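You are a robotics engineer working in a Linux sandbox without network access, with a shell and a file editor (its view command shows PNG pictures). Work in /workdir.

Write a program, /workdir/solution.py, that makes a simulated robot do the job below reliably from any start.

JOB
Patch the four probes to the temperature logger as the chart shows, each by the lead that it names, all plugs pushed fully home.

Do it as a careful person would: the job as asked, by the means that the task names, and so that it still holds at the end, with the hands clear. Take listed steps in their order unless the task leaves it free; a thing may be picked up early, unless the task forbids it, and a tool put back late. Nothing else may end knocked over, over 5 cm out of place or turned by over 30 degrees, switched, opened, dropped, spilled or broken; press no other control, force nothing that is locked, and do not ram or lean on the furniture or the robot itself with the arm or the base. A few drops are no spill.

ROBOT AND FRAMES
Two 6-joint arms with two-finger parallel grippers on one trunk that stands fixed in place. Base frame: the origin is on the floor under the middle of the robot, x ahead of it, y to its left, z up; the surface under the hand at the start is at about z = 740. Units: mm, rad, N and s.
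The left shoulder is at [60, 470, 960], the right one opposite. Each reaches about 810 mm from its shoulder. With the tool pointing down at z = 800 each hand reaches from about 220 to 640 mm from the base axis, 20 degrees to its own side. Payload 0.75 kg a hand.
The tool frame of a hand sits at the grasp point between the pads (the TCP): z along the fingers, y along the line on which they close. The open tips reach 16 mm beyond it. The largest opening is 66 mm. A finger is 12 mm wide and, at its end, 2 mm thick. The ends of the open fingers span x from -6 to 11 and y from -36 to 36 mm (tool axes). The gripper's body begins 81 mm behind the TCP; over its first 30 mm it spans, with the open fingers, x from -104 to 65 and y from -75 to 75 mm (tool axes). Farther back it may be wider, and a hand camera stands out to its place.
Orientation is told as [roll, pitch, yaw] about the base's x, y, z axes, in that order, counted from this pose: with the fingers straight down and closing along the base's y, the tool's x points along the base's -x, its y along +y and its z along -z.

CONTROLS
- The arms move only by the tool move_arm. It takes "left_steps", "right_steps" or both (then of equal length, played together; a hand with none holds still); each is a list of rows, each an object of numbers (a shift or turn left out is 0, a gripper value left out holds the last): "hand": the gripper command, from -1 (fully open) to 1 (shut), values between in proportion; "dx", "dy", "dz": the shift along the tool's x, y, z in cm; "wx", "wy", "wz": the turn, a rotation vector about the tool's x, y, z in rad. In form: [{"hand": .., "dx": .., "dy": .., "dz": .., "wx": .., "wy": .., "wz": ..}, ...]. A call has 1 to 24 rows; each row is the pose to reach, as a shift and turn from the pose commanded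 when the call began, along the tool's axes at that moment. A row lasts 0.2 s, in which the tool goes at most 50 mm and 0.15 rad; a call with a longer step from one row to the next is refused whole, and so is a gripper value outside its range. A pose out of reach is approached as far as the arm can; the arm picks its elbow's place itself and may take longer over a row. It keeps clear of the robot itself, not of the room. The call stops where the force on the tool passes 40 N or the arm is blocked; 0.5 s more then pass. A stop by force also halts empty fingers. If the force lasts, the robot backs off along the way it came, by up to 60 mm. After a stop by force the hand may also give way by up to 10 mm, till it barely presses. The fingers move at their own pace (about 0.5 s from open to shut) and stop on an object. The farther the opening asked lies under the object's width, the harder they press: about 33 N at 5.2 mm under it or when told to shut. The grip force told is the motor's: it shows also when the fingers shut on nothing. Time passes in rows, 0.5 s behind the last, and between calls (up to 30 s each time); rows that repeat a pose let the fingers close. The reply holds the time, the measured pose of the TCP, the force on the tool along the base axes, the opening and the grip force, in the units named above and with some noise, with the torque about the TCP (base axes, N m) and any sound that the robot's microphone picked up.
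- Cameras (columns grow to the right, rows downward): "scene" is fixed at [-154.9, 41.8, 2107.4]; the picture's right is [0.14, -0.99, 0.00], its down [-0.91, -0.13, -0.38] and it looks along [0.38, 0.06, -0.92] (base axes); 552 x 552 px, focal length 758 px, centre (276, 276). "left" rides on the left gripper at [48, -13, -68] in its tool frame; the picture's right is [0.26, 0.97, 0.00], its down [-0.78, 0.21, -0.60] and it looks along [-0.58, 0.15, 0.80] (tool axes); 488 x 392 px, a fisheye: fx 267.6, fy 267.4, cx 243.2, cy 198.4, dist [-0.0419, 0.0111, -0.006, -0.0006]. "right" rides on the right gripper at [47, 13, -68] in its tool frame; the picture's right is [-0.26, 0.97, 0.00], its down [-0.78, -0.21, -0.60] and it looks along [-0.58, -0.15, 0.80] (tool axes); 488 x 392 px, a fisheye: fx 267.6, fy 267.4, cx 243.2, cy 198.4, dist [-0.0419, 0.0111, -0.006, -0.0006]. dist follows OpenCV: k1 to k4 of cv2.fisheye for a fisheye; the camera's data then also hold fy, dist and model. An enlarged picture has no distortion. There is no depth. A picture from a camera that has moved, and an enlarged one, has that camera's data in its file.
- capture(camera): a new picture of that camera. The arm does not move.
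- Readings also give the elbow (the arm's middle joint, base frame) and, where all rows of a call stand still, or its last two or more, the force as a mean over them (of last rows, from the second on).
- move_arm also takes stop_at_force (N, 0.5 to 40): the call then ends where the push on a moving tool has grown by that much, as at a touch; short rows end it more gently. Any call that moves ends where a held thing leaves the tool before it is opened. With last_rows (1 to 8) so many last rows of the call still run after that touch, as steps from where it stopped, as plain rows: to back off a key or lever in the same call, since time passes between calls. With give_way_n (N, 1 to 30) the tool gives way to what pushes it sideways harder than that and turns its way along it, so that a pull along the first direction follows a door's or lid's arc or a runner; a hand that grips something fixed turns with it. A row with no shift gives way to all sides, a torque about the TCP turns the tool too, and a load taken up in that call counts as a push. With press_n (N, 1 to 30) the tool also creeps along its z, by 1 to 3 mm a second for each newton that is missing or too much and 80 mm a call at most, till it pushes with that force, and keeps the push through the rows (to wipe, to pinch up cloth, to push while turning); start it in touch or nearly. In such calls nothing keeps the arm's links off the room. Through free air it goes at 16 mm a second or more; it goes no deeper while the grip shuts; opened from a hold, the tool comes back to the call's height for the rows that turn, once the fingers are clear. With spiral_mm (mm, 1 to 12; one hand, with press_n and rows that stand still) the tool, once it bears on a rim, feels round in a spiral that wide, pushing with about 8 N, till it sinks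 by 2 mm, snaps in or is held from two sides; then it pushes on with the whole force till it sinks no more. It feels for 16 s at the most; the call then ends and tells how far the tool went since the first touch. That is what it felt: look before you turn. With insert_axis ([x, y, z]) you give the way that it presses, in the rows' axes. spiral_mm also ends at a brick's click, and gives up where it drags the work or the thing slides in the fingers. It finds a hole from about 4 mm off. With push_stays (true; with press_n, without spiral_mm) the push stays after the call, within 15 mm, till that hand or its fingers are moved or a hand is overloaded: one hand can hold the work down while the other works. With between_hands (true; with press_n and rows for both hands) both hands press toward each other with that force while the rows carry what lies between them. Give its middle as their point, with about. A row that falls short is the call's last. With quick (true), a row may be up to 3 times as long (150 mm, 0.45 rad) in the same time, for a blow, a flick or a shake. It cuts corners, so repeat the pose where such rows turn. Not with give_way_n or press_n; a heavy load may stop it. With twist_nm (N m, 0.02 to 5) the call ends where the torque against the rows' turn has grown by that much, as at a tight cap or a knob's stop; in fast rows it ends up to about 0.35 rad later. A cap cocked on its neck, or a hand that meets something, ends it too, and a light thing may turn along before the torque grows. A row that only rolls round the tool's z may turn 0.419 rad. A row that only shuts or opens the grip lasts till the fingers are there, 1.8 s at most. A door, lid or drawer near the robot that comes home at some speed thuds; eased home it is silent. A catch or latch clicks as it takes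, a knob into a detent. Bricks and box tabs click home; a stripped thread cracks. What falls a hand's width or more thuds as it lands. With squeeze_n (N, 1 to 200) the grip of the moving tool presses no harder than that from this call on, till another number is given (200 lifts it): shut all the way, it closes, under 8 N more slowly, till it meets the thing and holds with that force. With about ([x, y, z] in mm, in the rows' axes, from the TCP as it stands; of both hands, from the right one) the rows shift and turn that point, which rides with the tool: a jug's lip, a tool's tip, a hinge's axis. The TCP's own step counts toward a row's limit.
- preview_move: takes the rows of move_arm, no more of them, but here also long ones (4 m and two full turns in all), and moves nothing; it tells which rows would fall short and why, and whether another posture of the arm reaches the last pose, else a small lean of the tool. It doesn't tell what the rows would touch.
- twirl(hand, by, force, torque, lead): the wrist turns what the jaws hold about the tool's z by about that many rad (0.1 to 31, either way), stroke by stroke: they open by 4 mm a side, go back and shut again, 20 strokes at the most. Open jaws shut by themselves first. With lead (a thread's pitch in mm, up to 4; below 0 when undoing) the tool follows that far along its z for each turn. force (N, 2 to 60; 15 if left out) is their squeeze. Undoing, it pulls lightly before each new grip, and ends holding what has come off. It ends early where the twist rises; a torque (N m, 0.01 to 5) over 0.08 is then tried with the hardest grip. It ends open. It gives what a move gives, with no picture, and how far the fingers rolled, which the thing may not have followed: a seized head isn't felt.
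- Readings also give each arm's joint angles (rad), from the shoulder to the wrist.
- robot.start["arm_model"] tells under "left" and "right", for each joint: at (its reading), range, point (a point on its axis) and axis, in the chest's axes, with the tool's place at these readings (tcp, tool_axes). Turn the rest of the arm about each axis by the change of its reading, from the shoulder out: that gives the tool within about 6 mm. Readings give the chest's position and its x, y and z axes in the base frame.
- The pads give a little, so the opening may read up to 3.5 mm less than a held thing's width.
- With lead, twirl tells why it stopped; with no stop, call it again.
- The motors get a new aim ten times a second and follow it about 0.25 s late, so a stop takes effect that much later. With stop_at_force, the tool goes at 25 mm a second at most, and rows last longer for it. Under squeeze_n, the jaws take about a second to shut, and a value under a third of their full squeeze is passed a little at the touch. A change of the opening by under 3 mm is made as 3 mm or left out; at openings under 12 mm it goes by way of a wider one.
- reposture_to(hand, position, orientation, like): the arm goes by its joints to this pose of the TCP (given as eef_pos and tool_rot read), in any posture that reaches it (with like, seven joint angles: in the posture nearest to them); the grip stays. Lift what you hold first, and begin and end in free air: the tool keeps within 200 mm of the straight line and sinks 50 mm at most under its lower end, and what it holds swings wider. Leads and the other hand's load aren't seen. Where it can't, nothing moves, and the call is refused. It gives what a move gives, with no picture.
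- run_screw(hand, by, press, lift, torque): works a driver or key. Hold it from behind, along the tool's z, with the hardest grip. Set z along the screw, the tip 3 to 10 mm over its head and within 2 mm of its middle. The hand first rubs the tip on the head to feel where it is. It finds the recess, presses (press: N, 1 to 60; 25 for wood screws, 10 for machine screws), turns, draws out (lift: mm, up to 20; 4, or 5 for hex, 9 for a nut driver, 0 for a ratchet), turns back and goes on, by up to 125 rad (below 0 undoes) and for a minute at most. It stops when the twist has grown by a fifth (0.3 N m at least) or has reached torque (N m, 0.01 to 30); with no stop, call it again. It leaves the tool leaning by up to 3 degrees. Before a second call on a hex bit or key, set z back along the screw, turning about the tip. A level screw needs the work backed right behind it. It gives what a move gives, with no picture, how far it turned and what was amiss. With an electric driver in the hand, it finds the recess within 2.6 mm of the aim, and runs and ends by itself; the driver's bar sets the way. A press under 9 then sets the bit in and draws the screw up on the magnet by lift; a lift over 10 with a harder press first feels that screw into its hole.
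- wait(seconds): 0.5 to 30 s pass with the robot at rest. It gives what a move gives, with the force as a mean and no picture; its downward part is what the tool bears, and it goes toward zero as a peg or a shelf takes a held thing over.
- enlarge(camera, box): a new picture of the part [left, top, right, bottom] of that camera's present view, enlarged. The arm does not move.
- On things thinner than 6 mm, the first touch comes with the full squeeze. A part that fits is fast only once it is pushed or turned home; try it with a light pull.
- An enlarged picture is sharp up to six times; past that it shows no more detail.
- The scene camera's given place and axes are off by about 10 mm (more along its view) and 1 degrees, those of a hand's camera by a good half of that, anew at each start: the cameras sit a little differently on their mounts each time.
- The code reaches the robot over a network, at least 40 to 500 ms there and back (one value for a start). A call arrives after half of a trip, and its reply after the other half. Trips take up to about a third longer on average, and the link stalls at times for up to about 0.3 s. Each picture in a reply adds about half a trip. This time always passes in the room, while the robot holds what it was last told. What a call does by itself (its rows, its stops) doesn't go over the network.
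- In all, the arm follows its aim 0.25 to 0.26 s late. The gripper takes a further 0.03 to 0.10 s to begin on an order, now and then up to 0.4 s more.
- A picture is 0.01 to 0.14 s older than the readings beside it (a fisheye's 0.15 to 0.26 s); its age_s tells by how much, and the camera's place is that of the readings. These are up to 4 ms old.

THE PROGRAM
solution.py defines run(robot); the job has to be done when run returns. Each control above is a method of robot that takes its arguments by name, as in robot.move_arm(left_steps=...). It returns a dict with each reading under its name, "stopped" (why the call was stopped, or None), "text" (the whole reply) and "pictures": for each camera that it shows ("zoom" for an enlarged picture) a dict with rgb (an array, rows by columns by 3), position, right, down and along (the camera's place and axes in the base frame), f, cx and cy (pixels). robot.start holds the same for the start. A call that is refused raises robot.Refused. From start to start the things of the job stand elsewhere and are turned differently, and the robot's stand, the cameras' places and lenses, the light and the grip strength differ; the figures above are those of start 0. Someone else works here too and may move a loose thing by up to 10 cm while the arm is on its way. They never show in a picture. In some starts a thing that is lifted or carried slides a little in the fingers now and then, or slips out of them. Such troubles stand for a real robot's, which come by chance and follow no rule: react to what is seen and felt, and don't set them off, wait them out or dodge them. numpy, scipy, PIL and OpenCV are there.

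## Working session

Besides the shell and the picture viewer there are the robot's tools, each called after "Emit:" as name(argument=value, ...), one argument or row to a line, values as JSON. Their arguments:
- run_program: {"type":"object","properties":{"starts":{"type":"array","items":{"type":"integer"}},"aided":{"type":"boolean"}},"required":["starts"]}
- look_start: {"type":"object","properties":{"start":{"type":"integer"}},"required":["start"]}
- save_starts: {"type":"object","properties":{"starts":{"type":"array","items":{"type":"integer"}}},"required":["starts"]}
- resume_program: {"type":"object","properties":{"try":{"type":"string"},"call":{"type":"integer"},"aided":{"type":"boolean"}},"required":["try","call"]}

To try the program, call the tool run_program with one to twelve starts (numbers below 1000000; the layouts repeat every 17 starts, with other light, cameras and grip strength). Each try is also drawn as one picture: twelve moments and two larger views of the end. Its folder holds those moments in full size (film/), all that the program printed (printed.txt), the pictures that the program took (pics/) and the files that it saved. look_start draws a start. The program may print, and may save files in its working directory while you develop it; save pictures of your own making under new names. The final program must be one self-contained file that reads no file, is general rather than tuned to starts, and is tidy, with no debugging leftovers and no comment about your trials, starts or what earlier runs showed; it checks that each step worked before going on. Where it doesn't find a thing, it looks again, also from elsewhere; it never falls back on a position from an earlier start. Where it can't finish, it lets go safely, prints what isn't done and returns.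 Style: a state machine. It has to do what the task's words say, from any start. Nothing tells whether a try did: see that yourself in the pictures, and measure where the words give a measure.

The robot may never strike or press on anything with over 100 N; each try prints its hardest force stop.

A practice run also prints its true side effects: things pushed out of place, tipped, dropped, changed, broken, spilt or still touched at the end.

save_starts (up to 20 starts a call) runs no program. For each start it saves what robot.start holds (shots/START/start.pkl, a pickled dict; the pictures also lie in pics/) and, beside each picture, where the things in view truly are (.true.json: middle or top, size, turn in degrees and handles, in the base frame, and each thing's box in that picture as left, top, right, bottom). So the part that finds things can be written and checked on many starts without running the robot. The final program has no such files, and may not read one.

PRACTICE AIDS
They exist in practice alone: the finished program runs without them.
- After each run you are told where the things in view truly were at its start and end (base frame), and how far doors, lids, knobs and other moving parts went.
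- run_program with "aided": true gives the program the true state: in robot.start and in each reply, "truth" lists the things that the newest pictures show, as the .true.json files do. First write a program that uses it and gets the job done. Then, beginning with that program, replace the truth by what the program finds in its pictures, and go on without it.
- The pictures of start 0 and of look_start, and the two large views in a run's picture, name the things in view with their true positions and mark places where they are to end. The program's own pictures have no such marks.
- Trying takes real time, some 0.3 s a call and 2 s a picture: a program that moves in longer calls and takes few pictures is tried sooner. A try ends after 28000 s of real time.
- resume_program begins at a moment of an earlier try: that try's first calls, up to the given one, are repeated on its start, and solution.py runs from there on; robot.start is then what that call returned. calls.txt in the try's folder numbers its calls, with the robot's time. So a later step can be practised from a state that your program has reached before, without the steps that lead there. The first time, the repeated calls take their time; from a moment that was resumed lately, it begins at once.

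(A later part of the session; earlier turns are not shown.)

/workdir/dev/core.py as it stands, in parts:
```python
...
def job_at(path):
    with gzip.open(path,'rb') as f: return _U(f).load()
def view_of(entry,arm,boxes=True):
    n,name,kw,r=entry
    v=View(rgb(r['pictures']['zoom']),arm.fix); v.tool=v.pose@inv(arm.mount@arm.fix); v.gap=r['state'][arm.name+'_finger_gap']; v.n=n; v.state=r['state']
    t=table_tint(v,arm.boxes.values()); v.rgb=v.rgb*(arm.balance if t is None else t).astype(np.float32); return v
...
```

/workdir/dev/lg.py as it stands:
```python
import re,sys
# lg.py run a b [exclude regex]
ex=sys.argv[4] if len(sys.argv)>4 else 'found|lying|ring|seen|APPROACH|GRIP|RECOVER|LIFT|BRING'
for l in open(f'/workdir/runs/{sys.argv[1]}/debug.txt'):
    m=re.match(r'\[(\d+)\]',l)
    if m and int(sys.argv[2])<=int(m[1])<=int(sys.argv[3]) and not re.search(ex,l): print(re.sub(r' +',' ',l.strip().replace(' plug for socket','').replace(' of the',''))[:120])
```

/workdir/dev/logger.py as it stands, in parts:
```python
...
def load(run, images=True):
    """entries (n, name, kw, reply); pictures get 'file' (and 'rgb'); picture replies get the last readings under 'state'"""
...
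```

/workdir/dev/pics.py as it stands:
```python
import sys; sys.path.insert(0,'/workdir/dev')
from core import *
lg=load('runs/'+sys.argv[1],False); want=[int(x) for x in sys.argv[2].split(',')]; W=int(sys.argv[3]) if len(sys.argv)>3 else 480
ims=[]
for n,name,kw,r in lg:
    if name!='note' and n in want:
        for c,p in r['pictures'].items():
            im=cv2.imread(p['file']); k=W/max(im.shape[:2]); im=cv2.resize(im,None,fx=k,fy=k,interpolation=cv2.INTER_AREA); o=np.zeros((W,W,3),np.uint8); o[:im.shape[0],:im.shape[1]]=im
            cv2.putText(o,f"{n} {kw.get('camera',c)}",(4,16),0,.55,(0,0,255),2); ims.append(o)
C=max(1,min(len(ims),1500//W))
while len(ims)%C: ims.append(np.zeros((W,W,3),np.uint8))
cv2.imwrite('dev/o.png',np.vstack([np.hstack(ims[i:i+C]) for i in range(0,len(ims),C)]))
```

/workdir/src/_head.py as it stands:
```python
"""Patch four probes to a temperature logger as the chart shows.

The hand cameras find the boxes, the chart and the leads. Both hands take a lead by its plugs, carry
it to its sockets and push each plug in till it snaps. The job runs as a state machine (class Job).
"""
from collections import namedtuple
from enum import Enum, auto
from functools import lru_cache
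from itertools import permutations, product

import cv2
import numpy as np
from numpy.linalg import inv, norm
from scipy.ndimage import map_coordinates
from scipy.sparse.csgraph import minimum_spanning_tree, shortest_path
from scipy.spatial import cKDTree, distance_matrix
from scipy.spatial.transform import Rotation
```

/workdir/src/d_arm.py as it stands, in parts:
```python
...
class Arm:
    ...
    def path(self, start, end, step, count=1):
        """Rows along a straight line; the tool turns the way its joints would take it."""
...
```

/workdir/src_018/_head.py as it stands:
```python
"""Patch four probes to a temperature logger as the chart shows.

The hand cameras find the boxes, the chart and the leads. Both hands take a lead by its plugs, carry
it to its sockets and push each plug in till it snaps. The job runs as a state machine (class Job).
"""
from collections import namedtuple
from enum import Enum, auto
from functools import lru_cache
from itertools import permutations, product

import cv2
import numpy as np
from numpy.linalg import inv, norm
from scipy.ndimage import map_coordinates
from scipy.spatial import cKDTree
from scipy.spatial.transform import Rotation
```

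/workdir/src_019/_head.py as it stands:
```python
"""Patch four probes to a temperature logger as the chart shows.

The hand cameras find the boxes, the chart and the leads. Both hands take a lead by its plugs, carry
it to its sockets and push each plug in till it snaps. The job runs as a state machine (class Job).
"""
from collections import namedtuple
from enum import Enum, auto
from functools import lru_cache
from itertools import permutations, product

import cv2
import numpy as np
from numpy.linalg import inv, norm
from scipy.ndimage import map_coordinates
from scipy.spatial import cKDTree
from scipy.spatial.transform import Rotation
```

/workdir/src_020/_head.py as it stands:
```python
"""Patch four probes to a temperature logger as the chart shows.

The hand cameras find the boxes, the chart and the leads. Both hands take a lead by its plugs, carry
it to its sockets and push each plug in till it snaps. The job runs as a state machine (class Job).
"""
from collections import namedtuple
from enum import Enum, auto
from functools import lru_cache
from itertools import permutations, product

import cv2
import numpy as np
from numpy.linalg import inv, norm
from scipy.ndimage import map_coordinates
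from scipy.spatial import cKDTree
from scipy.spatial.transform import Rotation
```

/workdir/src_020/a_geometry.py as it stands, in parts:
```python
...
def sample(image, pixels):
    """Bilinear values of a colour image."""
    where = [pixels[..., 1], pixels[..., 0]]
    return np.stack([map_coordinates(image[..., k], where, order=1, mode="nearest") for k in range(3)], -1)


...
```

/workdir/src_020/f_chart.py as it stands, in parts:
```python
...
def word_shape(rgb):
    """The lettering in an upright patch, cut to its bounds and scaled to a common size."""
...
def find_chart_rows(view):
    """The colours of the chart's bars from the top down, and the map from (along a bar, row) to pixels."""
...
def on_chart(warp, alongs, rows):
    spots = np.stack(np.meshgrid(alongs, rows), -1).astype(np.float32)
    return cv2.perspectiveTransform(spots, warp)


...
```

Emit:
run_program(
  starts=[13,16,1,3,4,7,8,9],
  aided=true,
)

```text
start 13: the program ran to its end; ended at 360 s after 211 calls; force stops 0; side effects: none; picture: runs/021_start13/film.png
truly, at the start (base frame, mm): yellow lead middle [510.0, 249.0, 744.0]; yellow plug middle [566.0, 514.0, 747.0], turned 155.0 degrees; yellow plug middle [433.0, -10.0, 747.0], turned -107.0 degrees; red lead middle [357.0, 141.0, 743.0]; red plug middle [351.0, 410.0, 747.0], turned -158.0 degrees; red plug middle [364.0, -129.0, 747.0], turned -132.0 degrees; blue lead middle [417.0, 48.0, 743.0]; blue plug middle [438.0, 317.0, 747.0], turned -18.0 degrees; blue plug middle [397.0, -221.0, 747.0], turned -134.0 degrees; green lead middle [460.0, 117.0, 743.0]; green plug middle [480.0, 386.0, 747.0], turned -119.0 degrees; green plug middle [439.0, -152.0, 747.0], turned 71.0 degrees
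truly, at the end (base frame, mm): yellow lead middle [510.0, 249.0, 744.0]; yellow plug middle [566.0, 514.0, 747.0], turned 155.0 degrees; yellow plug middle [433.0, -10.0, 747.0], turned -107.0 degrees; red lead middle [357.0, 141.0, 743.0]; red plug middle [351.0, 410.0, 747.0], turned -158.0 degrees; red plug middle [364.0, -129.0, 747.0], turned -132.0 degrees; blue lead middle [417.0, 48.0, 743.0]; blue plug middle [438.0, 317.0, 747.0], turned -18.0 degrees; blue plug middle [397.0, -221.0, 747.0], turned -134.0 degrees; green lead middle [460.0, 117.0, 743.0]; green plug middle [480.0, 386.0, 747.0], turned -119.0 degrees; green plug middle [439.0, -152.0, 747.0], turned 71.0 degrees
read_chart: the chart cannot be read
read_chart: the chart cannot be read
read_chart: the chart cannot be read
read_chart: the chart cannot be read
not done: all four leads

start 16: the program ran to its end; ended at 740 s after 468 calls; force stops 1, the hardest at 40 N; side effects: none; picture: runs/021_start16/film.png
truly, at the start (base frame, mm): yellow lead middle [460.0, 111.0, 743.0]; yellow plug middle [460.0, 377.0, 747.0], turned -59.0 degrees; yellow plug middle [471.0, -153.0, 747.0], turned -81.0 degrees; red lead middle [300.0, 51.0, 743.0]; red plug middle [232.0, 308.0, 747.0], turned -97.0 degrees; red plug middle [361.0, -207.0, 747.0], turned -91.0 degrees; blue lead middle [455.0, -31.0, 744.0]; blue plug middle [439.0, 235.0, 747.0], turned -57.0 degrees; blue plug middle [460.0, -298.0, 747.0], turned 112.0 degrees; green lead middle [286.0, 91.0, 744.0]; green plug middle [287.0, 362.0, 747.0], turned -59.0 degrees; green plug middle [289.0, -178.0, 747.0], turned -122.0 degrees
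truly, at the end (base frame, mm): yellow lead middle [374.0, 107.0, 762.0]; yellow plug middle [467.0, 309.0, 785.0], turned 85.0 degrees; yellow plug middle [467.0, -93.0, 786.0], turned -2.0 degrees; red lead middle [346.0, 101.0, 763.0]; red plug middle [468.0, 253.0, 785.0], turned 144.0 degrees; red plug middle [467.0, 19.0, 786.0], turned -76.0 degrees; blue lead middle [361.0, 24.0, 758.0]; blue plug middle [468.0, 197.0, 785.0], turned -162.0 degrees; blue plug middle [468.0, -149.0, 785.0], turned 43.0 degrees; green lead middle [333.0, 67.0, 759.0]; green plug middle [468.0, 141.0, 785.0], turned -165.0 degrees; green plug middle [467.0, -37.0, 786.0], turned 19.0 degrees
chart: probe 1 - yellow - CH 3, probe 2 - red - CH 1, probe 3 - blue - CH 4, probe 4 - green - CH 2
grip: the yellow plug for socket 3 of the logger had to be drawn away from the box first
inspect: the yellow plug for socket 3 of the logger is not home
push: the yellow plug for socket 3 of the logger did not go home
all eight plugs are home

start 1: the program ran to its end; ended at 636 s after 488 calls; force stops 2, the hardest at 49 N; side effects: none; picture: runs/021_start1/film.png
truly, at the start (base frame, mm): yellow lead middle [360.0, 15.0, 743.0]; yellow plug middle [412.0, 276.0, 747.0], turned -71.0 degrees; yellow plug middle [311.0, -246.0, 747.0], turned -82.0 degrees; red lead middle [251.0, -71.0, 743.0]; red plug middle [275.0, 197.0, 747.0], turned -165.0 degrees; red plug middle [226.0, -340.0, 747.0], turned -139.0 degrees; blue lead middle [344.0, 40.0, 744.0]; blue plug middle [320.0, 308.0, 747.0], turned -19.0 degrees; blue plug middle [384.0, -223.0, 747.0], turned 10.0 degrees; green lead middle [335.0, 180.0, 744.0]; green plug middle [292.0, 446.0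, 747.0], turned 87.0 degrees; green plug middle [385.0, -86.0, 747.0], turned -119.0 degrees; patch chart middle [697.0, 23.0, 903.0], turned -83.0 degrees
truly, at the end (base frame, mm): yellow lead middle [328.0, 49.0, 760.0]; yellow plug middle [418.0, 259.0, 785.0], turned 164.0 degrees; yellow plug middle [418.0, -143.0, 785.0], turned 24.0 degrees; red lead middle [288.0, 99.0, 760.0]; red plug middle [418.0, 203.0, 785.0], turned 178.0 degrees; red plug middle [418.0, -31.0, 785.0], turned 63.0 degrees; blue lead middle [316.0, -20.0, 758.0]; blue plug middle [418.0, 147.0, 785.0], turned -86.0 degrees; blue plug middle [418.0, -199.0, 785.0], turned 47.0 degrees; green lead middle [307.0, 18.0, 758.0]; green plug middle [418.0, 91.0, 785.0], turned -81.0 degrees; green plug middle [417.0, -88.0, 785.0], turned 111.0 degrees
chart: probe 1 - yellow - CH 3, probe 2 - red - CH 1, probe 3 - blue - CH 4, probe 4 - green - CH 2
grip: the fingers did not close on the yellow plug for socket 1 of the probe box alone
grip: a move was stopped (stopped in row 4 (left hand): the force on the tool passed its limit at 40 N (the readings are from after the stop); the commanded pose is now the measured one)
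grip: a move was stopped (stopped in row 4 (left hand): the force on the tool passed its limit at 49 N (the readings are from after the stop); the commanded pose is now the measured one)
grip: the yellow plug for socket 1 of the probe box had to be drawn away from the box first
all eight plugs are home

start 3: the program ran to its end; ended at 716 s after 478 calls; force stops 0; side effects: none; picture: runs/021_start3/film.png
truly, at the start (base frame, mm): yellow lead middle [344.0, -22.0, 743.0]; yellow plug middle [349.0, 248.0, 747.0], turned -31.0 degrees; yellow plug middle [339.0, -291.0, 747.0], turned -38.0 degrees; red lead middle [302.0, 128.0, 743.0]; red plug middle [344.0, 395.0, 747.0], turned 19.0 degrees; red plug middle [260.0, -138.0, 747.0], turned -99.0 degrees; blue lead middle [406.0, 62.0, 743.0]; blue plug middle [391.0, 331.0, 747.0], turned -23.0 degrees; blue plug middle [422.0, -207.0, 747.0], turned -113.0 degrees; green lead middle [251.0, -11.0, 743.0]; green plug middle [226.0, 258.0, 747.0], turned -159.0 degrees; green plug middle [276.0, -279.0, 747.0], turned 25.0 degrees
truly, at the end (base frame, mm): yellow lead middle [376.0, 107.0, 764.0]; yellow plug middle [467.0, 309.0, 785.0], turned -145.0 degrees; yellow plug middle [468.0, -93.0, 786.0], turned -17.0 degrees; red lead middle [338.0, 148.0, 760.0]; red plug middle [468.0, 253.0, 785.0], turned 136.0 degrees; red plug middle [467.0, 19.0, 786.0], turned -70.0 degrees; blue lead middle [358.0, 17.0, 758.0]; blue plug middle [468.0, 197.0, 785.0], turned -70.0 degrees; blue plug middle [468.0, -149.0, 785.0], turned -115.0 degrees; green lead middle [333.0, 67.0, 760.0]; green plug middle [468.0, 141.0, 785.0], turned -176.0 degrees; green plug middle [468.0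, -37.0, 785.0], turned 26.0 degrees
chart: probe 1 - yellow - CH 3, probe 2 - red - CH 1, probe 3 - blue - CH 4, probe 4 - green - CH 2
push: the blue plug for socket 4 of the logger did not go home
push: the blue plug for socket 4 of the logger did not go home
push: the blue plug for socket 4 of the logger did not go home
push: the blue plug for socket 4 of the logger did not go home
push: the blue plug for socket 4 of the logger did not go home
all eight plugs are home

start 4: the program ran to its end; ended at 743 s after 530 calls; force stops 0; side effects: none; picture: runs/021_start4/film.png
truly, at the start (base frame, mm): yellow lead middle [451.0, 21.0, 743.0]; yellow plug middle [448.0, 291.0, 747.0], turned -30.0 degrees; yellow plug middle [454.0, -249.0, 747.0], turned -36.0 degrees; red lead middle [305.0, -62.0, 743.0]; red plug middle [328.0, 206.0, 747.0], turned -164.0 degrees; red plug middle [281.0, -331.0, 747.0], turned -139.0 degrees; blue lead middle [411.0, 88.0, 743.0]; blue plug middle [404.0, 358.0, 747.0], turned -25.0 degrees; blue plug middle [417.0, -182.0, 747.0], turned -115.0 degrees; green lead middle [288.0, 27.0, 743.0]; green plug middle [297.0, 297.0, 747.0], turned -110.0 degrees; green plug middle [278.0, -242.0, 747.0], turned -78.0 degrees
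truly, at the end (base frame, mm): yellow lead middle [374.0, 55.0, 763.0]; yellow plug middle [468.0, 258.0, 785.0], turned -113.0 degrees; yellow plug middle [467.0, -143.0, 786.0], turned -2.0 degrees; red lead middle [337.0, 95.0, 759.0]; red plug middle [468.0, 203.0, 785.0], turned -96.0 degrees; red plug middle [467.0, -31.0, 786.0], turned 19.0 degrees; blue lead middle [358.0, -32.0, 758.0]; blue plug middle [468.0, 147.0, 785.0], turned 50.0 degrees; blue plug middle [467.0, -199.0, 786.0], turned 9.0 degrees; green lead middle [332.0, 15.0, 761.0]; green plug middle [468.0, 91.0, 785.0], turned -61.0 degrees; green plug middle [467.0, -87.0, 786.0], turned 15.0 degrees
chart: probe 1 - yellow - CH 3, probe 2 - red - CH 1, probe 3 - blue - CH 4, probe 4 - green - CH 2
push: the yellow plug for socket 1 of the probe box did not go home
push: the yellow plug for socket 1 of the probe box did not go home
push: the yellow plug for socket 1 of the probe box did not go home
push: the yellow plug for socket 1 of the probe box did not go home
push: the blue plug for socket 3 of the probe box did not go home
push: the blue plug for socket 3 of the probe box did not go home
all eight plugs are home

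start 7: the program ran to its end; ended at 575 s after 466 calls; force stops 0; side effects: none; picture: runs/021_start7/film.png
truly, at the start (base frame, mm): yellow lead middle [350.0, 39.0, 744.0]; yellow plug middle [358.0, 308.0, 747.0], turned 45.0 degrees; yellow plug middle [347.0, -230.0, 747.0], turned -92.0 degrees; red lead middle [345.0, -55.0, 744.0]; red plug middle [396.0, 205.0, 747.0], turned 75.0 degrees; red plug middle [327.0, -323.0, 747.0], turned -68.0 degrees; blue lead middle [501.0, 30.0, 743.0]; blue plug middle [500.0, 299.0, 747.0], turned -26.0 degrees; blue plug middle [501.0, -240.0, 747.0], turned -116.0 degrees; green lead middle [412.0, -16.0, 743.0]; green plug middle [429.0, 254.0, 747.0], turned -129.0 degrees; green plug middle [394.0, -285.0, 747.0], turned -116.0 degrees
truly, at the end (base frame, mm): yellow lead middle [420.0, 107.0, 768.0]; yellow plug middle [517.0, 308.0, 785.0], turned 119.0 degrees; yellow plug middle [517.0, -93.0, 786.0], turned -15.0 degrees; red lead middle [405.0, 96.0, 763.0]; red plug middle [517.0, 252.0, 785.0], turned 84.0 degrees; red plug middle [518.0, 19.0, 785.0], turned -87.0 degrees; blue lead middle [407.0, 17.0, 758.0]; blue plug middle [517.0, 197.0, 784.0], turned 12.0 degrees; blue plug middle [517.0, -149.0, 786.0], turned 5.0 degrees; green lead middle [386.0, 48.0, 756.0]; green plug middle [517.0, 141.0, 784.0], turned 49.0 degrees; green plug middle [517.0, -37.0, 786.0], turned -3.0 degrees
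chart: probe 1 - yellow - CH 3, probe 2 - red - CH 1, probe 3 - blue - CH 4, probe 4 - green - CH 2
align: the red plug for socket 2 of the probe box does not line up with its socket
push: the red plug for socket 1 of the logger did not go home
push: the red plug for socket 1 of the logger did not go home
all eight plugs are home

start 8: the program ran to its end; ended at 607 s after 465 calls; force stops 0; side effects: none; picture: runs/021_start8/film.png
truly, at the start (base frame, mm): yellow lead middle [394.0, 99.0, 744.0]; yellow plug middle [399.0, 367.0, 747.0], turned -165.0 degrees; yellow plug middle [397.0, -167.0, 749.0], turned 6.0 degrees; red lead middle [225.0, -38.0, 743.0]; red plug middle [227.0, 232.0, 747.0], turned -160.0 degrees; red plug middle [222.0, -308.0, 747.0], turned -134.0 degrees; blue lead middle [383.0, -23.0, 744.0]; blue plug middle [367.0, 246.0, 747.0], turned 11.0 degrees; blue plug middle [403.0, -293.0, 747.0], turned -89.0 degrees; green lead middle [300.0, -58.0, 743.0]; green plug middle [275.0, 211.0, 747.0], turned -103.0 degrees; green plug middle [325.0, -326.0, 747.0], turned -71.0 degrees
truly, at the end (base frame, mm): yellow lead middle [325.0, 55.0, 761.0]; yellow plug middle [417.0, 259.0, 785.0], turned 137.0 degrees; yellow plug middle [418.0, -143.0, 786.0], turned 19.0 degrees; red lead middle [298.0, 47.0, 761.0]; red plug middle [418.0, 203.0, 785.0], turned -96.0 degrees; red plug middle [418.0, -31.0, 785.0], turned 65.0 degrees; blue lead middle [316.0, -18.0, 758.0]; blue plug middle [418.0, 147.0, 785.0], turned -92.0 degrees; blue plug middle [418.0, -199.0, 785.0], turned 93.0 degrees; green lead middle [282.0, 14.0, 761.0]; green plug middle [418.0, 91.0, 785.0], turned -78.0 degrees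; green plug middle [418.0, -87.0, 785.0], turned 9.0 degrees
chart: probe 1 - yellow - CH 3, probe 2 - red - CH 1, probe 3 - blue - CH 4, probe 4 - green - CH 2
all eight plugs are home

start 9: the program ran to its end; ended at 681 s after 498 calls; force stops 0; side effects: none; picture: runs/021_start9/film.png
truly, at the start (base frame, mm): yellow lead middle [428.0, -108.0, 744.0]; yellow plug middle [480.0, 149.0, 747.0], turned -132.0 degrees; yellow plug middle [370.0, -364.0, 747.0], turned -93.0 degrees; red lead middle [387.0, -106.0, 744.0]; red plug middle [375.0, 154.0, 747.0], turned -115.0 degrees; red plug middle [419.0, -366.0, 747.0], turned -7.0 degrees; blue lead middle [447.0, -11.0, 743.0]; blue plug middle [435.0, 259.0, 747.0], turned -31.0 degrees; blue plug middle [464.0, -280.0, 747.0], turned -44.0 degrees; green lead middle [317.0, 7.0, 743.0]; green plug middle [290.0, 276.0, 747.0], turned -114.0 degrees; green plug middle [344.0, -261.0, 747.0], turned -96.0 degrees
truly, at the end (base frame, mm): yellow lead middle [425.0, 6.0, 761.0]; yellow plug middle [518.0, 209.0, 785.0], turned -130.0 degrees; yellow plug middle [518.0, -193.0, 785.0], turned 33.0 degrees; red lead middle [406.0, -2.0, 759.0]; red plug middle [518.0, 153.0, 785.0], turned -102.0 degrees; red plug middle [517.0, -81.0, 786.0], turned 18.0 degrees; blue lead middle [408.0, -82.0, 758.0]; blue plug middle [518.0, 97.0, 785.0], turned -64.0 degrees; blue plug middle [517.0, -249.0, 786.0], turned -1.0 degrees; green lead middle [389.0, -23.0, 759.0]; green plug middle [518.0, 41.0, 785.0], turned -83.0 degrees; green plug middle [518.0, -137.0, 785.0], turned 25.0 degrees
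chart: probe 1 - yellow - CH 3, probe 2 - red - CH 1, probe 3 - blue - CH 4, probe 4 - green - CH 2
grip: another cord lies over the red plug for socket 2 of the probe box
align: the red plug for socket 1 of the logger does not line up with its socket
inspect: the green plug for socket 2 of the logger is not home
push: the green plug for socket 2 of the logger did not go home
all eight plugs are home
```

```bash
cd /workdir && cp -r src src_021; head -12 runs/021_start13/debug.txt; python3 dev/pics.py 021_start13 21,22,25,26,29,30,33,34 370
```

```text
[0] CALIBRATE None
[2] fingers left 1.0 [ 43.1  -7.  -65.5]
[3] fingers right 1.0 [ 38.4   7.4 -59.9]
[3] FIND_BOXES None
[6] box left True [585.  325.4 786.8] 3.99
[10] box right False [595.2  34.7 793.3] 3.95
[14] box left False [585.6  34.7 787.8] 3.98
[18] box right True [604.9 327.8 785.7] 1.31
[19] READ_CHART None
[67] SETBACK the chart cannot be read
[67] READ_CHART None
[115] SETBACK the chart cannot be read
```

View /workdir/dev/o.png

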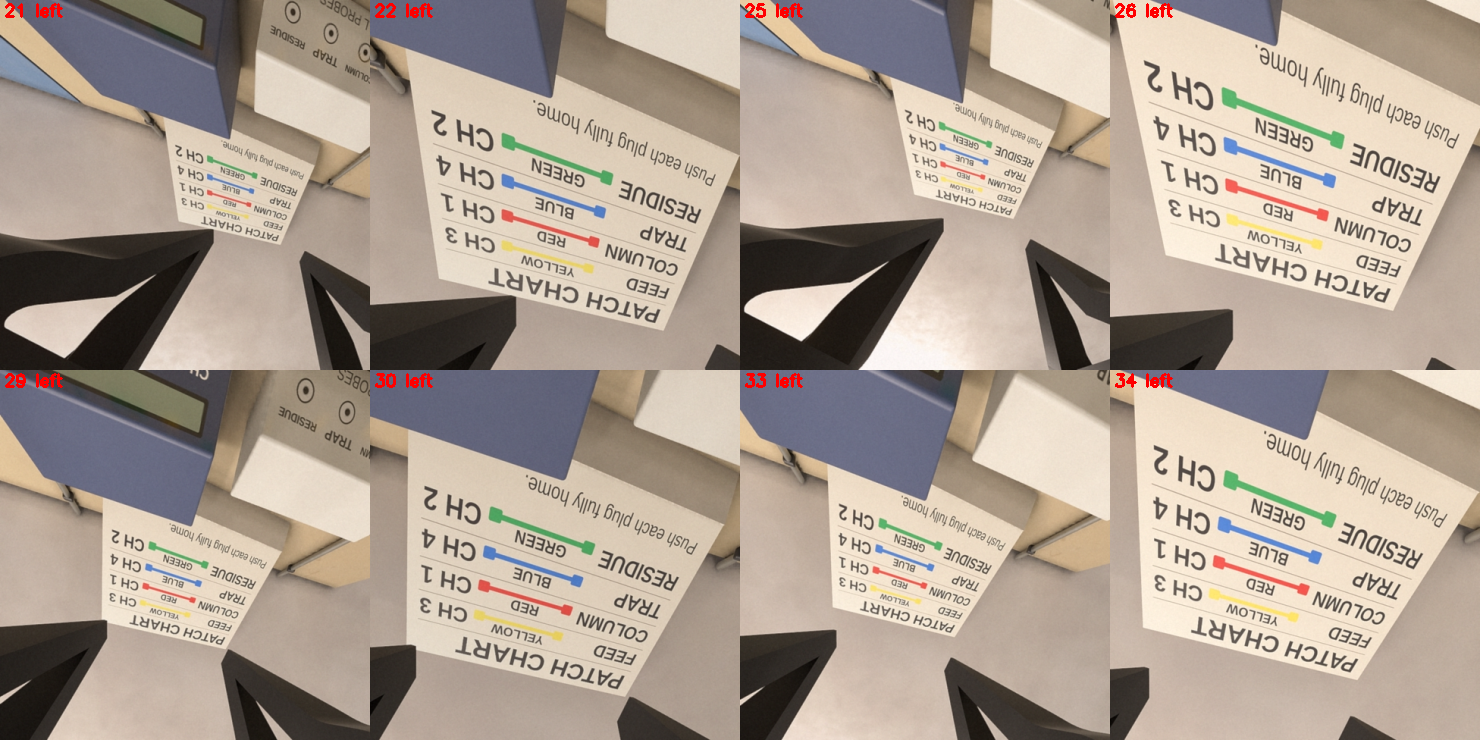

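```bash
cd /workdir && cat > dev/t33.py <<'E'
import sys; sys.path.insert(0,'/workdir/dev')
from core import *
run='runs/021_start13'
job=job_at(run+'/states/19_read_chart.pkl')
lg={e[0]:e for e in load(run,False) if e[1]=='enlarge'}
ims=[np.hstack([s.reshape(16,72) for s in job.labels[p]]) for p in (True,False)]
view=view_of(lg[22],job.left); colours,warp=find_chart_rows(view)
for shapes, alongs in zip([job.labels[True],job.labels[False]], (np.arange(-1.09, -0.04, 0.005), np.arange(1.02, 1.58, 0.005))):
    words = [word_shape(sample(view.rgb, on_chart(warp, alongs, row + np.arange(-0.5, 0.3, 0.015)))) for row in range(4)]
    print(np.array(words) @ np.transpose(shapes)); ims.append(np.hstack([s.reshape(16,72) for s in words]))
im=np.vstack(ims); im=cv2.resize(((im-im.min())/np.ptp(im)*255).astype(np.uint8),None,fx=4,fy=4)
cv2.imwrite('dev/o1.png',im)
E
python3 dev/t33.py;  python3 dev/pics.py 021_start13 6,10,17,18 370; python3 -c "
import cv2,numpy as np
a=cv2.imread('dev/o1.png');b=cv2.imread('dev/o.png'); o=np.zeros((a.shape[0],b.shape[1],3),np.uint8); o[:,:a.shape[1]]=a
cv2.imwrite('dev/o.png',np.vstack([o,b]))"
```

```text
[[ 0.998  0.09   0.074 -0.027]
 [ 0.123  0.989 -0.083  0.045]
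 [ 0.093 -0.093  0.99  -0.062]
 [-0.006  0.045 -0.075  0.981]]
[[0.835 0.318 0.988 0.797]
 [0.993 0.351 0.858 0.819]
 [0.807 0.28  0.854 0.985]
 [0.865 0.22  0.927 0.767]]
```

View /workdir/dev/o.png

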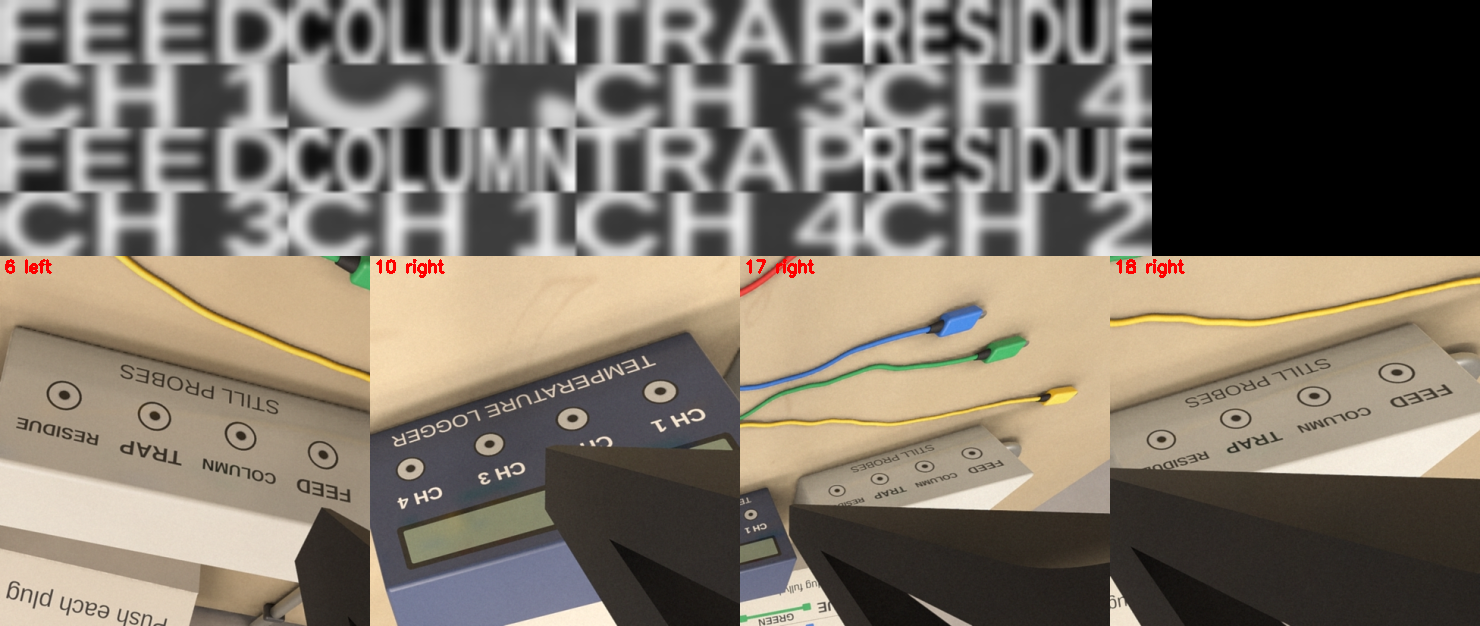

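```bash
cd /workdir && grep -n "did not go home" runs/021_start3/debug.txt runs/021_start4/debug.txt runs/021_start7/debug.txt | cut -c1-60; a=$(grep -m1 "did not go home" runs/021_start3/debug.txt | sed 's/\[\([0-9]*\)\].*/\1/'); python3 dev/lg.py 021_start3 $((a-16)) $((a+50)) 'found|RECOVER|ranks|LIFT|BRING' | cut -c1-120
```

```text
runs/021_start3/debug.txt:117:[110] SETBACK the blue plug fo
runs/021_start3/debug.txt:151:[128] SETBACK the blue plug fo
runs/021_start3/debug.txt:186:[147] SETBACK the blue plug fo
runs/021_start3/debug.txt:221:[166] SETBACK the blue plug fo
runs/021_start3/debug.txt:281:[209] SETBACK the blue plug fo
runs/021_start4/debug.txt:97:[104] SETBACK the yellow plug f
runs/021_start4/debug.txt:131:[122] SETBACK the yellow plug 
runs/021_start4/debug.txt:169:[142] SETBACK the yellow plug 
runs/021_start4/debug.txt:207:[162] SETBACK the yellow plug 
runs/021_start4/debug.txt:286:[221] SETBACK the blue plug fo
runs/021_start4/debug.txt:323:[241] SETBACK the blue plug fo
runs/021_start7/debug.txt:413:[327] SETBACK the red plug for
runs/021_start7/debug.txt:452:[348] SETBACK the red plug for
[95] held [-5.4 -0.4 15.3] [-3.3 4.2 17.8] 0.04 12.9
[96] ALIGN the blue 4 logger
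[98] held [-5.3 -0.4 15.2] [-3.2 4.2 17.8] 0.05 12.9
[98] ring [0.3 1.7 0.2] 1.0 42
[98] tip [-24.1 2.7 6.5] [ 0.5 -0.1 0.3] F [-0.4 0.3 3.1]
[100] held [-5.3 -0.4 15.2] [-3.2 4.2 17.8] 0.05 12.9
[100] ring [ 0.1 -0.1 0.3] 1.0 35
[100] tip [-14.1 -1.6 0.7] [ 0.1 0.4 -0.2] F [-6. -4.7 1.3]
[102] held [-5.2 -0.4 15.1] [-3.1 4.3 18.2] 0.05 12.9
[102] ring [ 0.1 -0. 0.2] 1.0 32
[102] tip [-9. 1. 0.9] [0.1 0.1 0.1] F [-6. -5.1 1.9]
[104] held [-5.2 -0.4 15.2] [-3.2 4.2 18. ] 0.05 12.9
[104] ring [0.1 0.3 0.1] 1.0 28
[104] tip [-3.8 -0.1 -0.1] [-0.4 -0.2 0.2] F [-5.5 -4. 1.2]
[104] PUSH the blue 4 logger
[105] press 3.0 (1, 0, 0) [-0.6 0.7 -3. ] [-10.3 -5.7 3.1] None None
[106] press 3.0 (3, 0, 0) [-0.7 0.9 -3.3] [-12. -4.4 1.1] None None
[107] press 3.0 (6, 0, 0) [-0.7 0.9 -3.3] [-13.8 -4.5 0.2] None None
[108] press 3.0 (10, 0, 0) [-0.5 0.9 -3.5] [-15.9 -1. 2. ] None None
[109] press -0.46 (0, 0, 0) [-1.3 -0.2 -4.8] [ 3.9 4.7 -3.8] None None
[110] held [-5.2 -0.4 15.1] [-3.1 4.3 18.2] 0.05 12.9
[110] ring [ 0. -0.3 0.1] 1.0 35
[110] tip [-1.4 0.1 -5. ] [-1. 0.3 0.4] F [ 3.9 4.7 -3.8]
[110] SETBACK the blue 4 logger did not go home
[111] press -18 (0, 0, 0) [-16.8 -1.4 -6.6] [ 6.2 5.7 -2.8] None None
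[113] held [-5.3 -0.3 15.3] [-3.3 4.1 17.9] 0.04 12.9
[114] ALIGN the blue 4 logger
[116] held [-5.2 -0.4 15.2] [-3.2 4.2 17.9] 0.05 12.9
[116] ring [-0.5 -0. -0.8] 1.0 44
[116] tip [-22.4 5. 7.6] [ 0.4 0.1 -0.1] F [0.3 0.7 3.3]
[118] held [-5.2 -0.4 15.2] [-3.2 4.2 18. ] 0.05 12.9
[118] ring [ 0.2 -0.1 0.4] 1.0 39
[118] tip [-15.9 0.5 1.3] [ 0.4 -0.3 0.4] F [-0.4 -0.4 2.4]
[120] held [-5.2 -0.4 15.2] [-3.1 4.2 17.9] 0.05 12.9
[120] ring [0.1 0.2 0.3] 1.0 34
[120] tip [-9.3 -1.7 -0.7] [-0.3 -0. -0. ] F [-5.3 -4.6 1. ]
[122] held [-5.2 -0.4 15.2] [-3.2 4.2 17.9] 0.05 12.9
[122] ring [ 0. -0. 0.] 0.93 28
[122] tip [-4.8 -0.4 -0.3] [ 0.2 0.2 -0.2] F [-6. -4.4 1.5]
[122] PUSH the blue 4 logger
[123] press 3.0 (1, 0, 0) [0.1 0.8 0.1] [-11.1 -6.7 4.5] None None
[124] press 3.07 (3, 0, 0) [ 0.1 0.8 -0.1] [-13.5 -8.3 5.8] None None
[125] press 3.15 (6, 0, 0) [ 0.2 1. -0. ] [-14.5 -6.5 5. ] None None
[126] press 3.23 (10, 0, 0) [0.5 1.1 0.1] [-17.4 -4.5 5.4] None None
[127] press 0.53 (0, 0, 0) [3.4 0.9 1.1] [ 5.1 3.6 -1.3] None None
[128] held [-5.2 -0.4 14.9] [-3.3 4.4 15.7] 0.04 12.9
[128] ring [-0. 0.3 -0.1] 1.0 13
[128] tip [3.3 0.9 2.3] [ 0.3 -2.2 -0.3] F [ 5.1 3.6 -1.3]
[128] SETBACK the blue 4 logger did not go home
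[129] press -1.69 (-2, 0, 0) [-5.6 3.6 -0.1] [ 5.7 4.8 -3.4] None None
[130] press -18 (0, 0, 0) [-16.4 1.1 -3.8] [ 5.9 6.3 -4.2] None None
[132] held [-5.3 -0.3 15. ] [-3.3 4.4 15.7] 0.04 12.9
[133] ALIGN the blue 4 logger
[135] held [-5.3 -0.4 15. ] [-3.4 4.3 15.6] 0.04 12.9
[135] ring [-0.4 0.5 -0.7] 1.0 46
[135] tip [-22.2 5.1 8.5] [ 0.7 -0.2 0.2] F [0.1 0.4 3.8]
[137] held [-5.3 -0.4 15.1] [-3.4 4.3 15.5] 0.04 12.9
[137] ring [ 0.2 -0.3 0.5] 1.0 42
[137] tip [-17.2 -1.1 -0.8] [ 0.4 -0.2 -0. ] F [-0.9 0.6 2.1]
[139] held [-5.3 -0.4 15. ] [-3.4 4.3 15.6] 0.04 12.9
[139] ring [0. 0.3 0. ] 0.94 36
[139] tip [-9.4 -1.3 -0.3] [-0.1 0.1 0.1] F [-5.3 -4.4 2.3]
[141] held [-5.2 -0.4 15. ] [-3.3 4.3 15.7] 0.04 12.9
[141] ring [0.1 0.2 0.2] 0.84 31
[141] tip [-5. 0.5 -0.8] [-0.2 0.2 -0. ] F [-7. -5.5 1.5]
[141] PUSH the blue 4 logger
[142] press 3.0 (1, 0, 0) [-0.5 -0.7 -0.4] [-10.4 -7. 5.1] None None
[143] press 3.0 (3, 0, 0) [-0.6 -0.5 -0.5] [-11. -4.9 5. ] None None
[144] press 3.0 (6, 0, 0) [-0.5 -0.4 -0.6] [-11.4 -2.4 5.8] None None
[145] press 3.0 (10, 0, 0) [-0.3 -0.3 -0.7] [-17.9 -3.3 6.2] None None
[146] press -0.27 (0, 0, 0) [-0.9 1.5 -0.9] [ 2.5 3.2 -1.4] None None
[147] held [-5.2 -0.4 14.9] [-3.3 4.4 15.4] 0.04 12.9
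[147] ring [-0.1 -0.1 -0.1] 0.86 29
[147] tip [-0.9 1.5 -0.6] [-0.5 -0.1 -0.4] F [ 2.5 3.2 -1.4]
[147] SETBACK the blue 4 logger did not go home
[148] press -5.87 (-2, 0, 0) [-9.2 0.9 -3.9] [ 6.7 4.9 -3.4] None None
[149] press -18 (0, 0, 0) [-15.8 -3.1 -6.2] [ 7.6 5.4 -3.7] None None
[151] held [-5.2 -0.3 15. ] [-3.3 4.3 15.3] 0.04 12.9
[152] ALIGN the blue 4 logger
[154] held [-5.3 -0.4 15. ] [-3.4 4.3 15.2] 0.04 12.9
[154] ring [-0.4 0. -0.5] 1.0 48
[154] tip [-22.9 5.4 8. ] [ 0.7 -0.5 0.2] F [1.2 1.3 1.9]
[156] held [-5.3 -0.4 15. ] [-3.4 4.3 15.2] 0.04 12.9
[156] ring [ 0.2 -0.2 0.4] 1.0 44
[156] tip [-17. -1.1 -0.1] [ 0.4 -0.3 0. ] F [0.1 0.5 2.1]
[158] held [-5.3 -0.5 15. ] [-3.4 4.3 15.3] 0.04 12.9
[158] ring [0.2 0.3 0.3] 0.94 36
[158] tip [-8.3 -0.6 -0.6] [0. 0. 0.1] F [-6.2 -4.7 0.9]
[160] held [-5.2 -0.5 15. ] [-3.3 4.4 15.4] 0.03 12.9
[160] ring [-0. 0.1 -0.1] 0.87 30
[160] tip [-4.4 -0.5 -0.2] [0. 0.2 0.2] F [-5.9 -4.2 1.4]
[160] PUSH the blue 4 logger
```

```bash
cd /workdir; wc -l src/*.py; ls runs | tail -12; cat src/_head.py
```

```text
   17 src/_head.py
  190 src/a_geometry.py
   63 src/b_kinematics.py
  174 src/c_models.py
  219 src/d_arm.py
  296 src/e_vision.py
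   80 src/f_chart.py
  194 src/g_plan.py
  714 src/z_run.py
 1947 total
020_start11
020_start13
020_start16
020_start2
021_start1
021_start13
021_start16
021_start3
021_start4
021_start7
021_start8
021_start9
"""Patch four probes to a temperature logger as the chart shows.

The hand cameras find the boxes, the chart and the leads. Both hands take a lead by its plugs, carry
it to its sockets and push each plug in till it snaps. The job runs as a state machine (class Job).
"""
from collections import namedtuple
from enum import Enum, auto
from functools import lru_cache
from itertools import permutations, product

import cv2
import numpy as np
from numpy.linalg import inv, norm
from scipy.ndimage import map_coordinates
from scipy.sparse.csgraph import minimum_spanning_tree, shortest_path
from scipy.spatial import cKDTree, distance_matrix
from scipy.spatial.transform import Rotation
```

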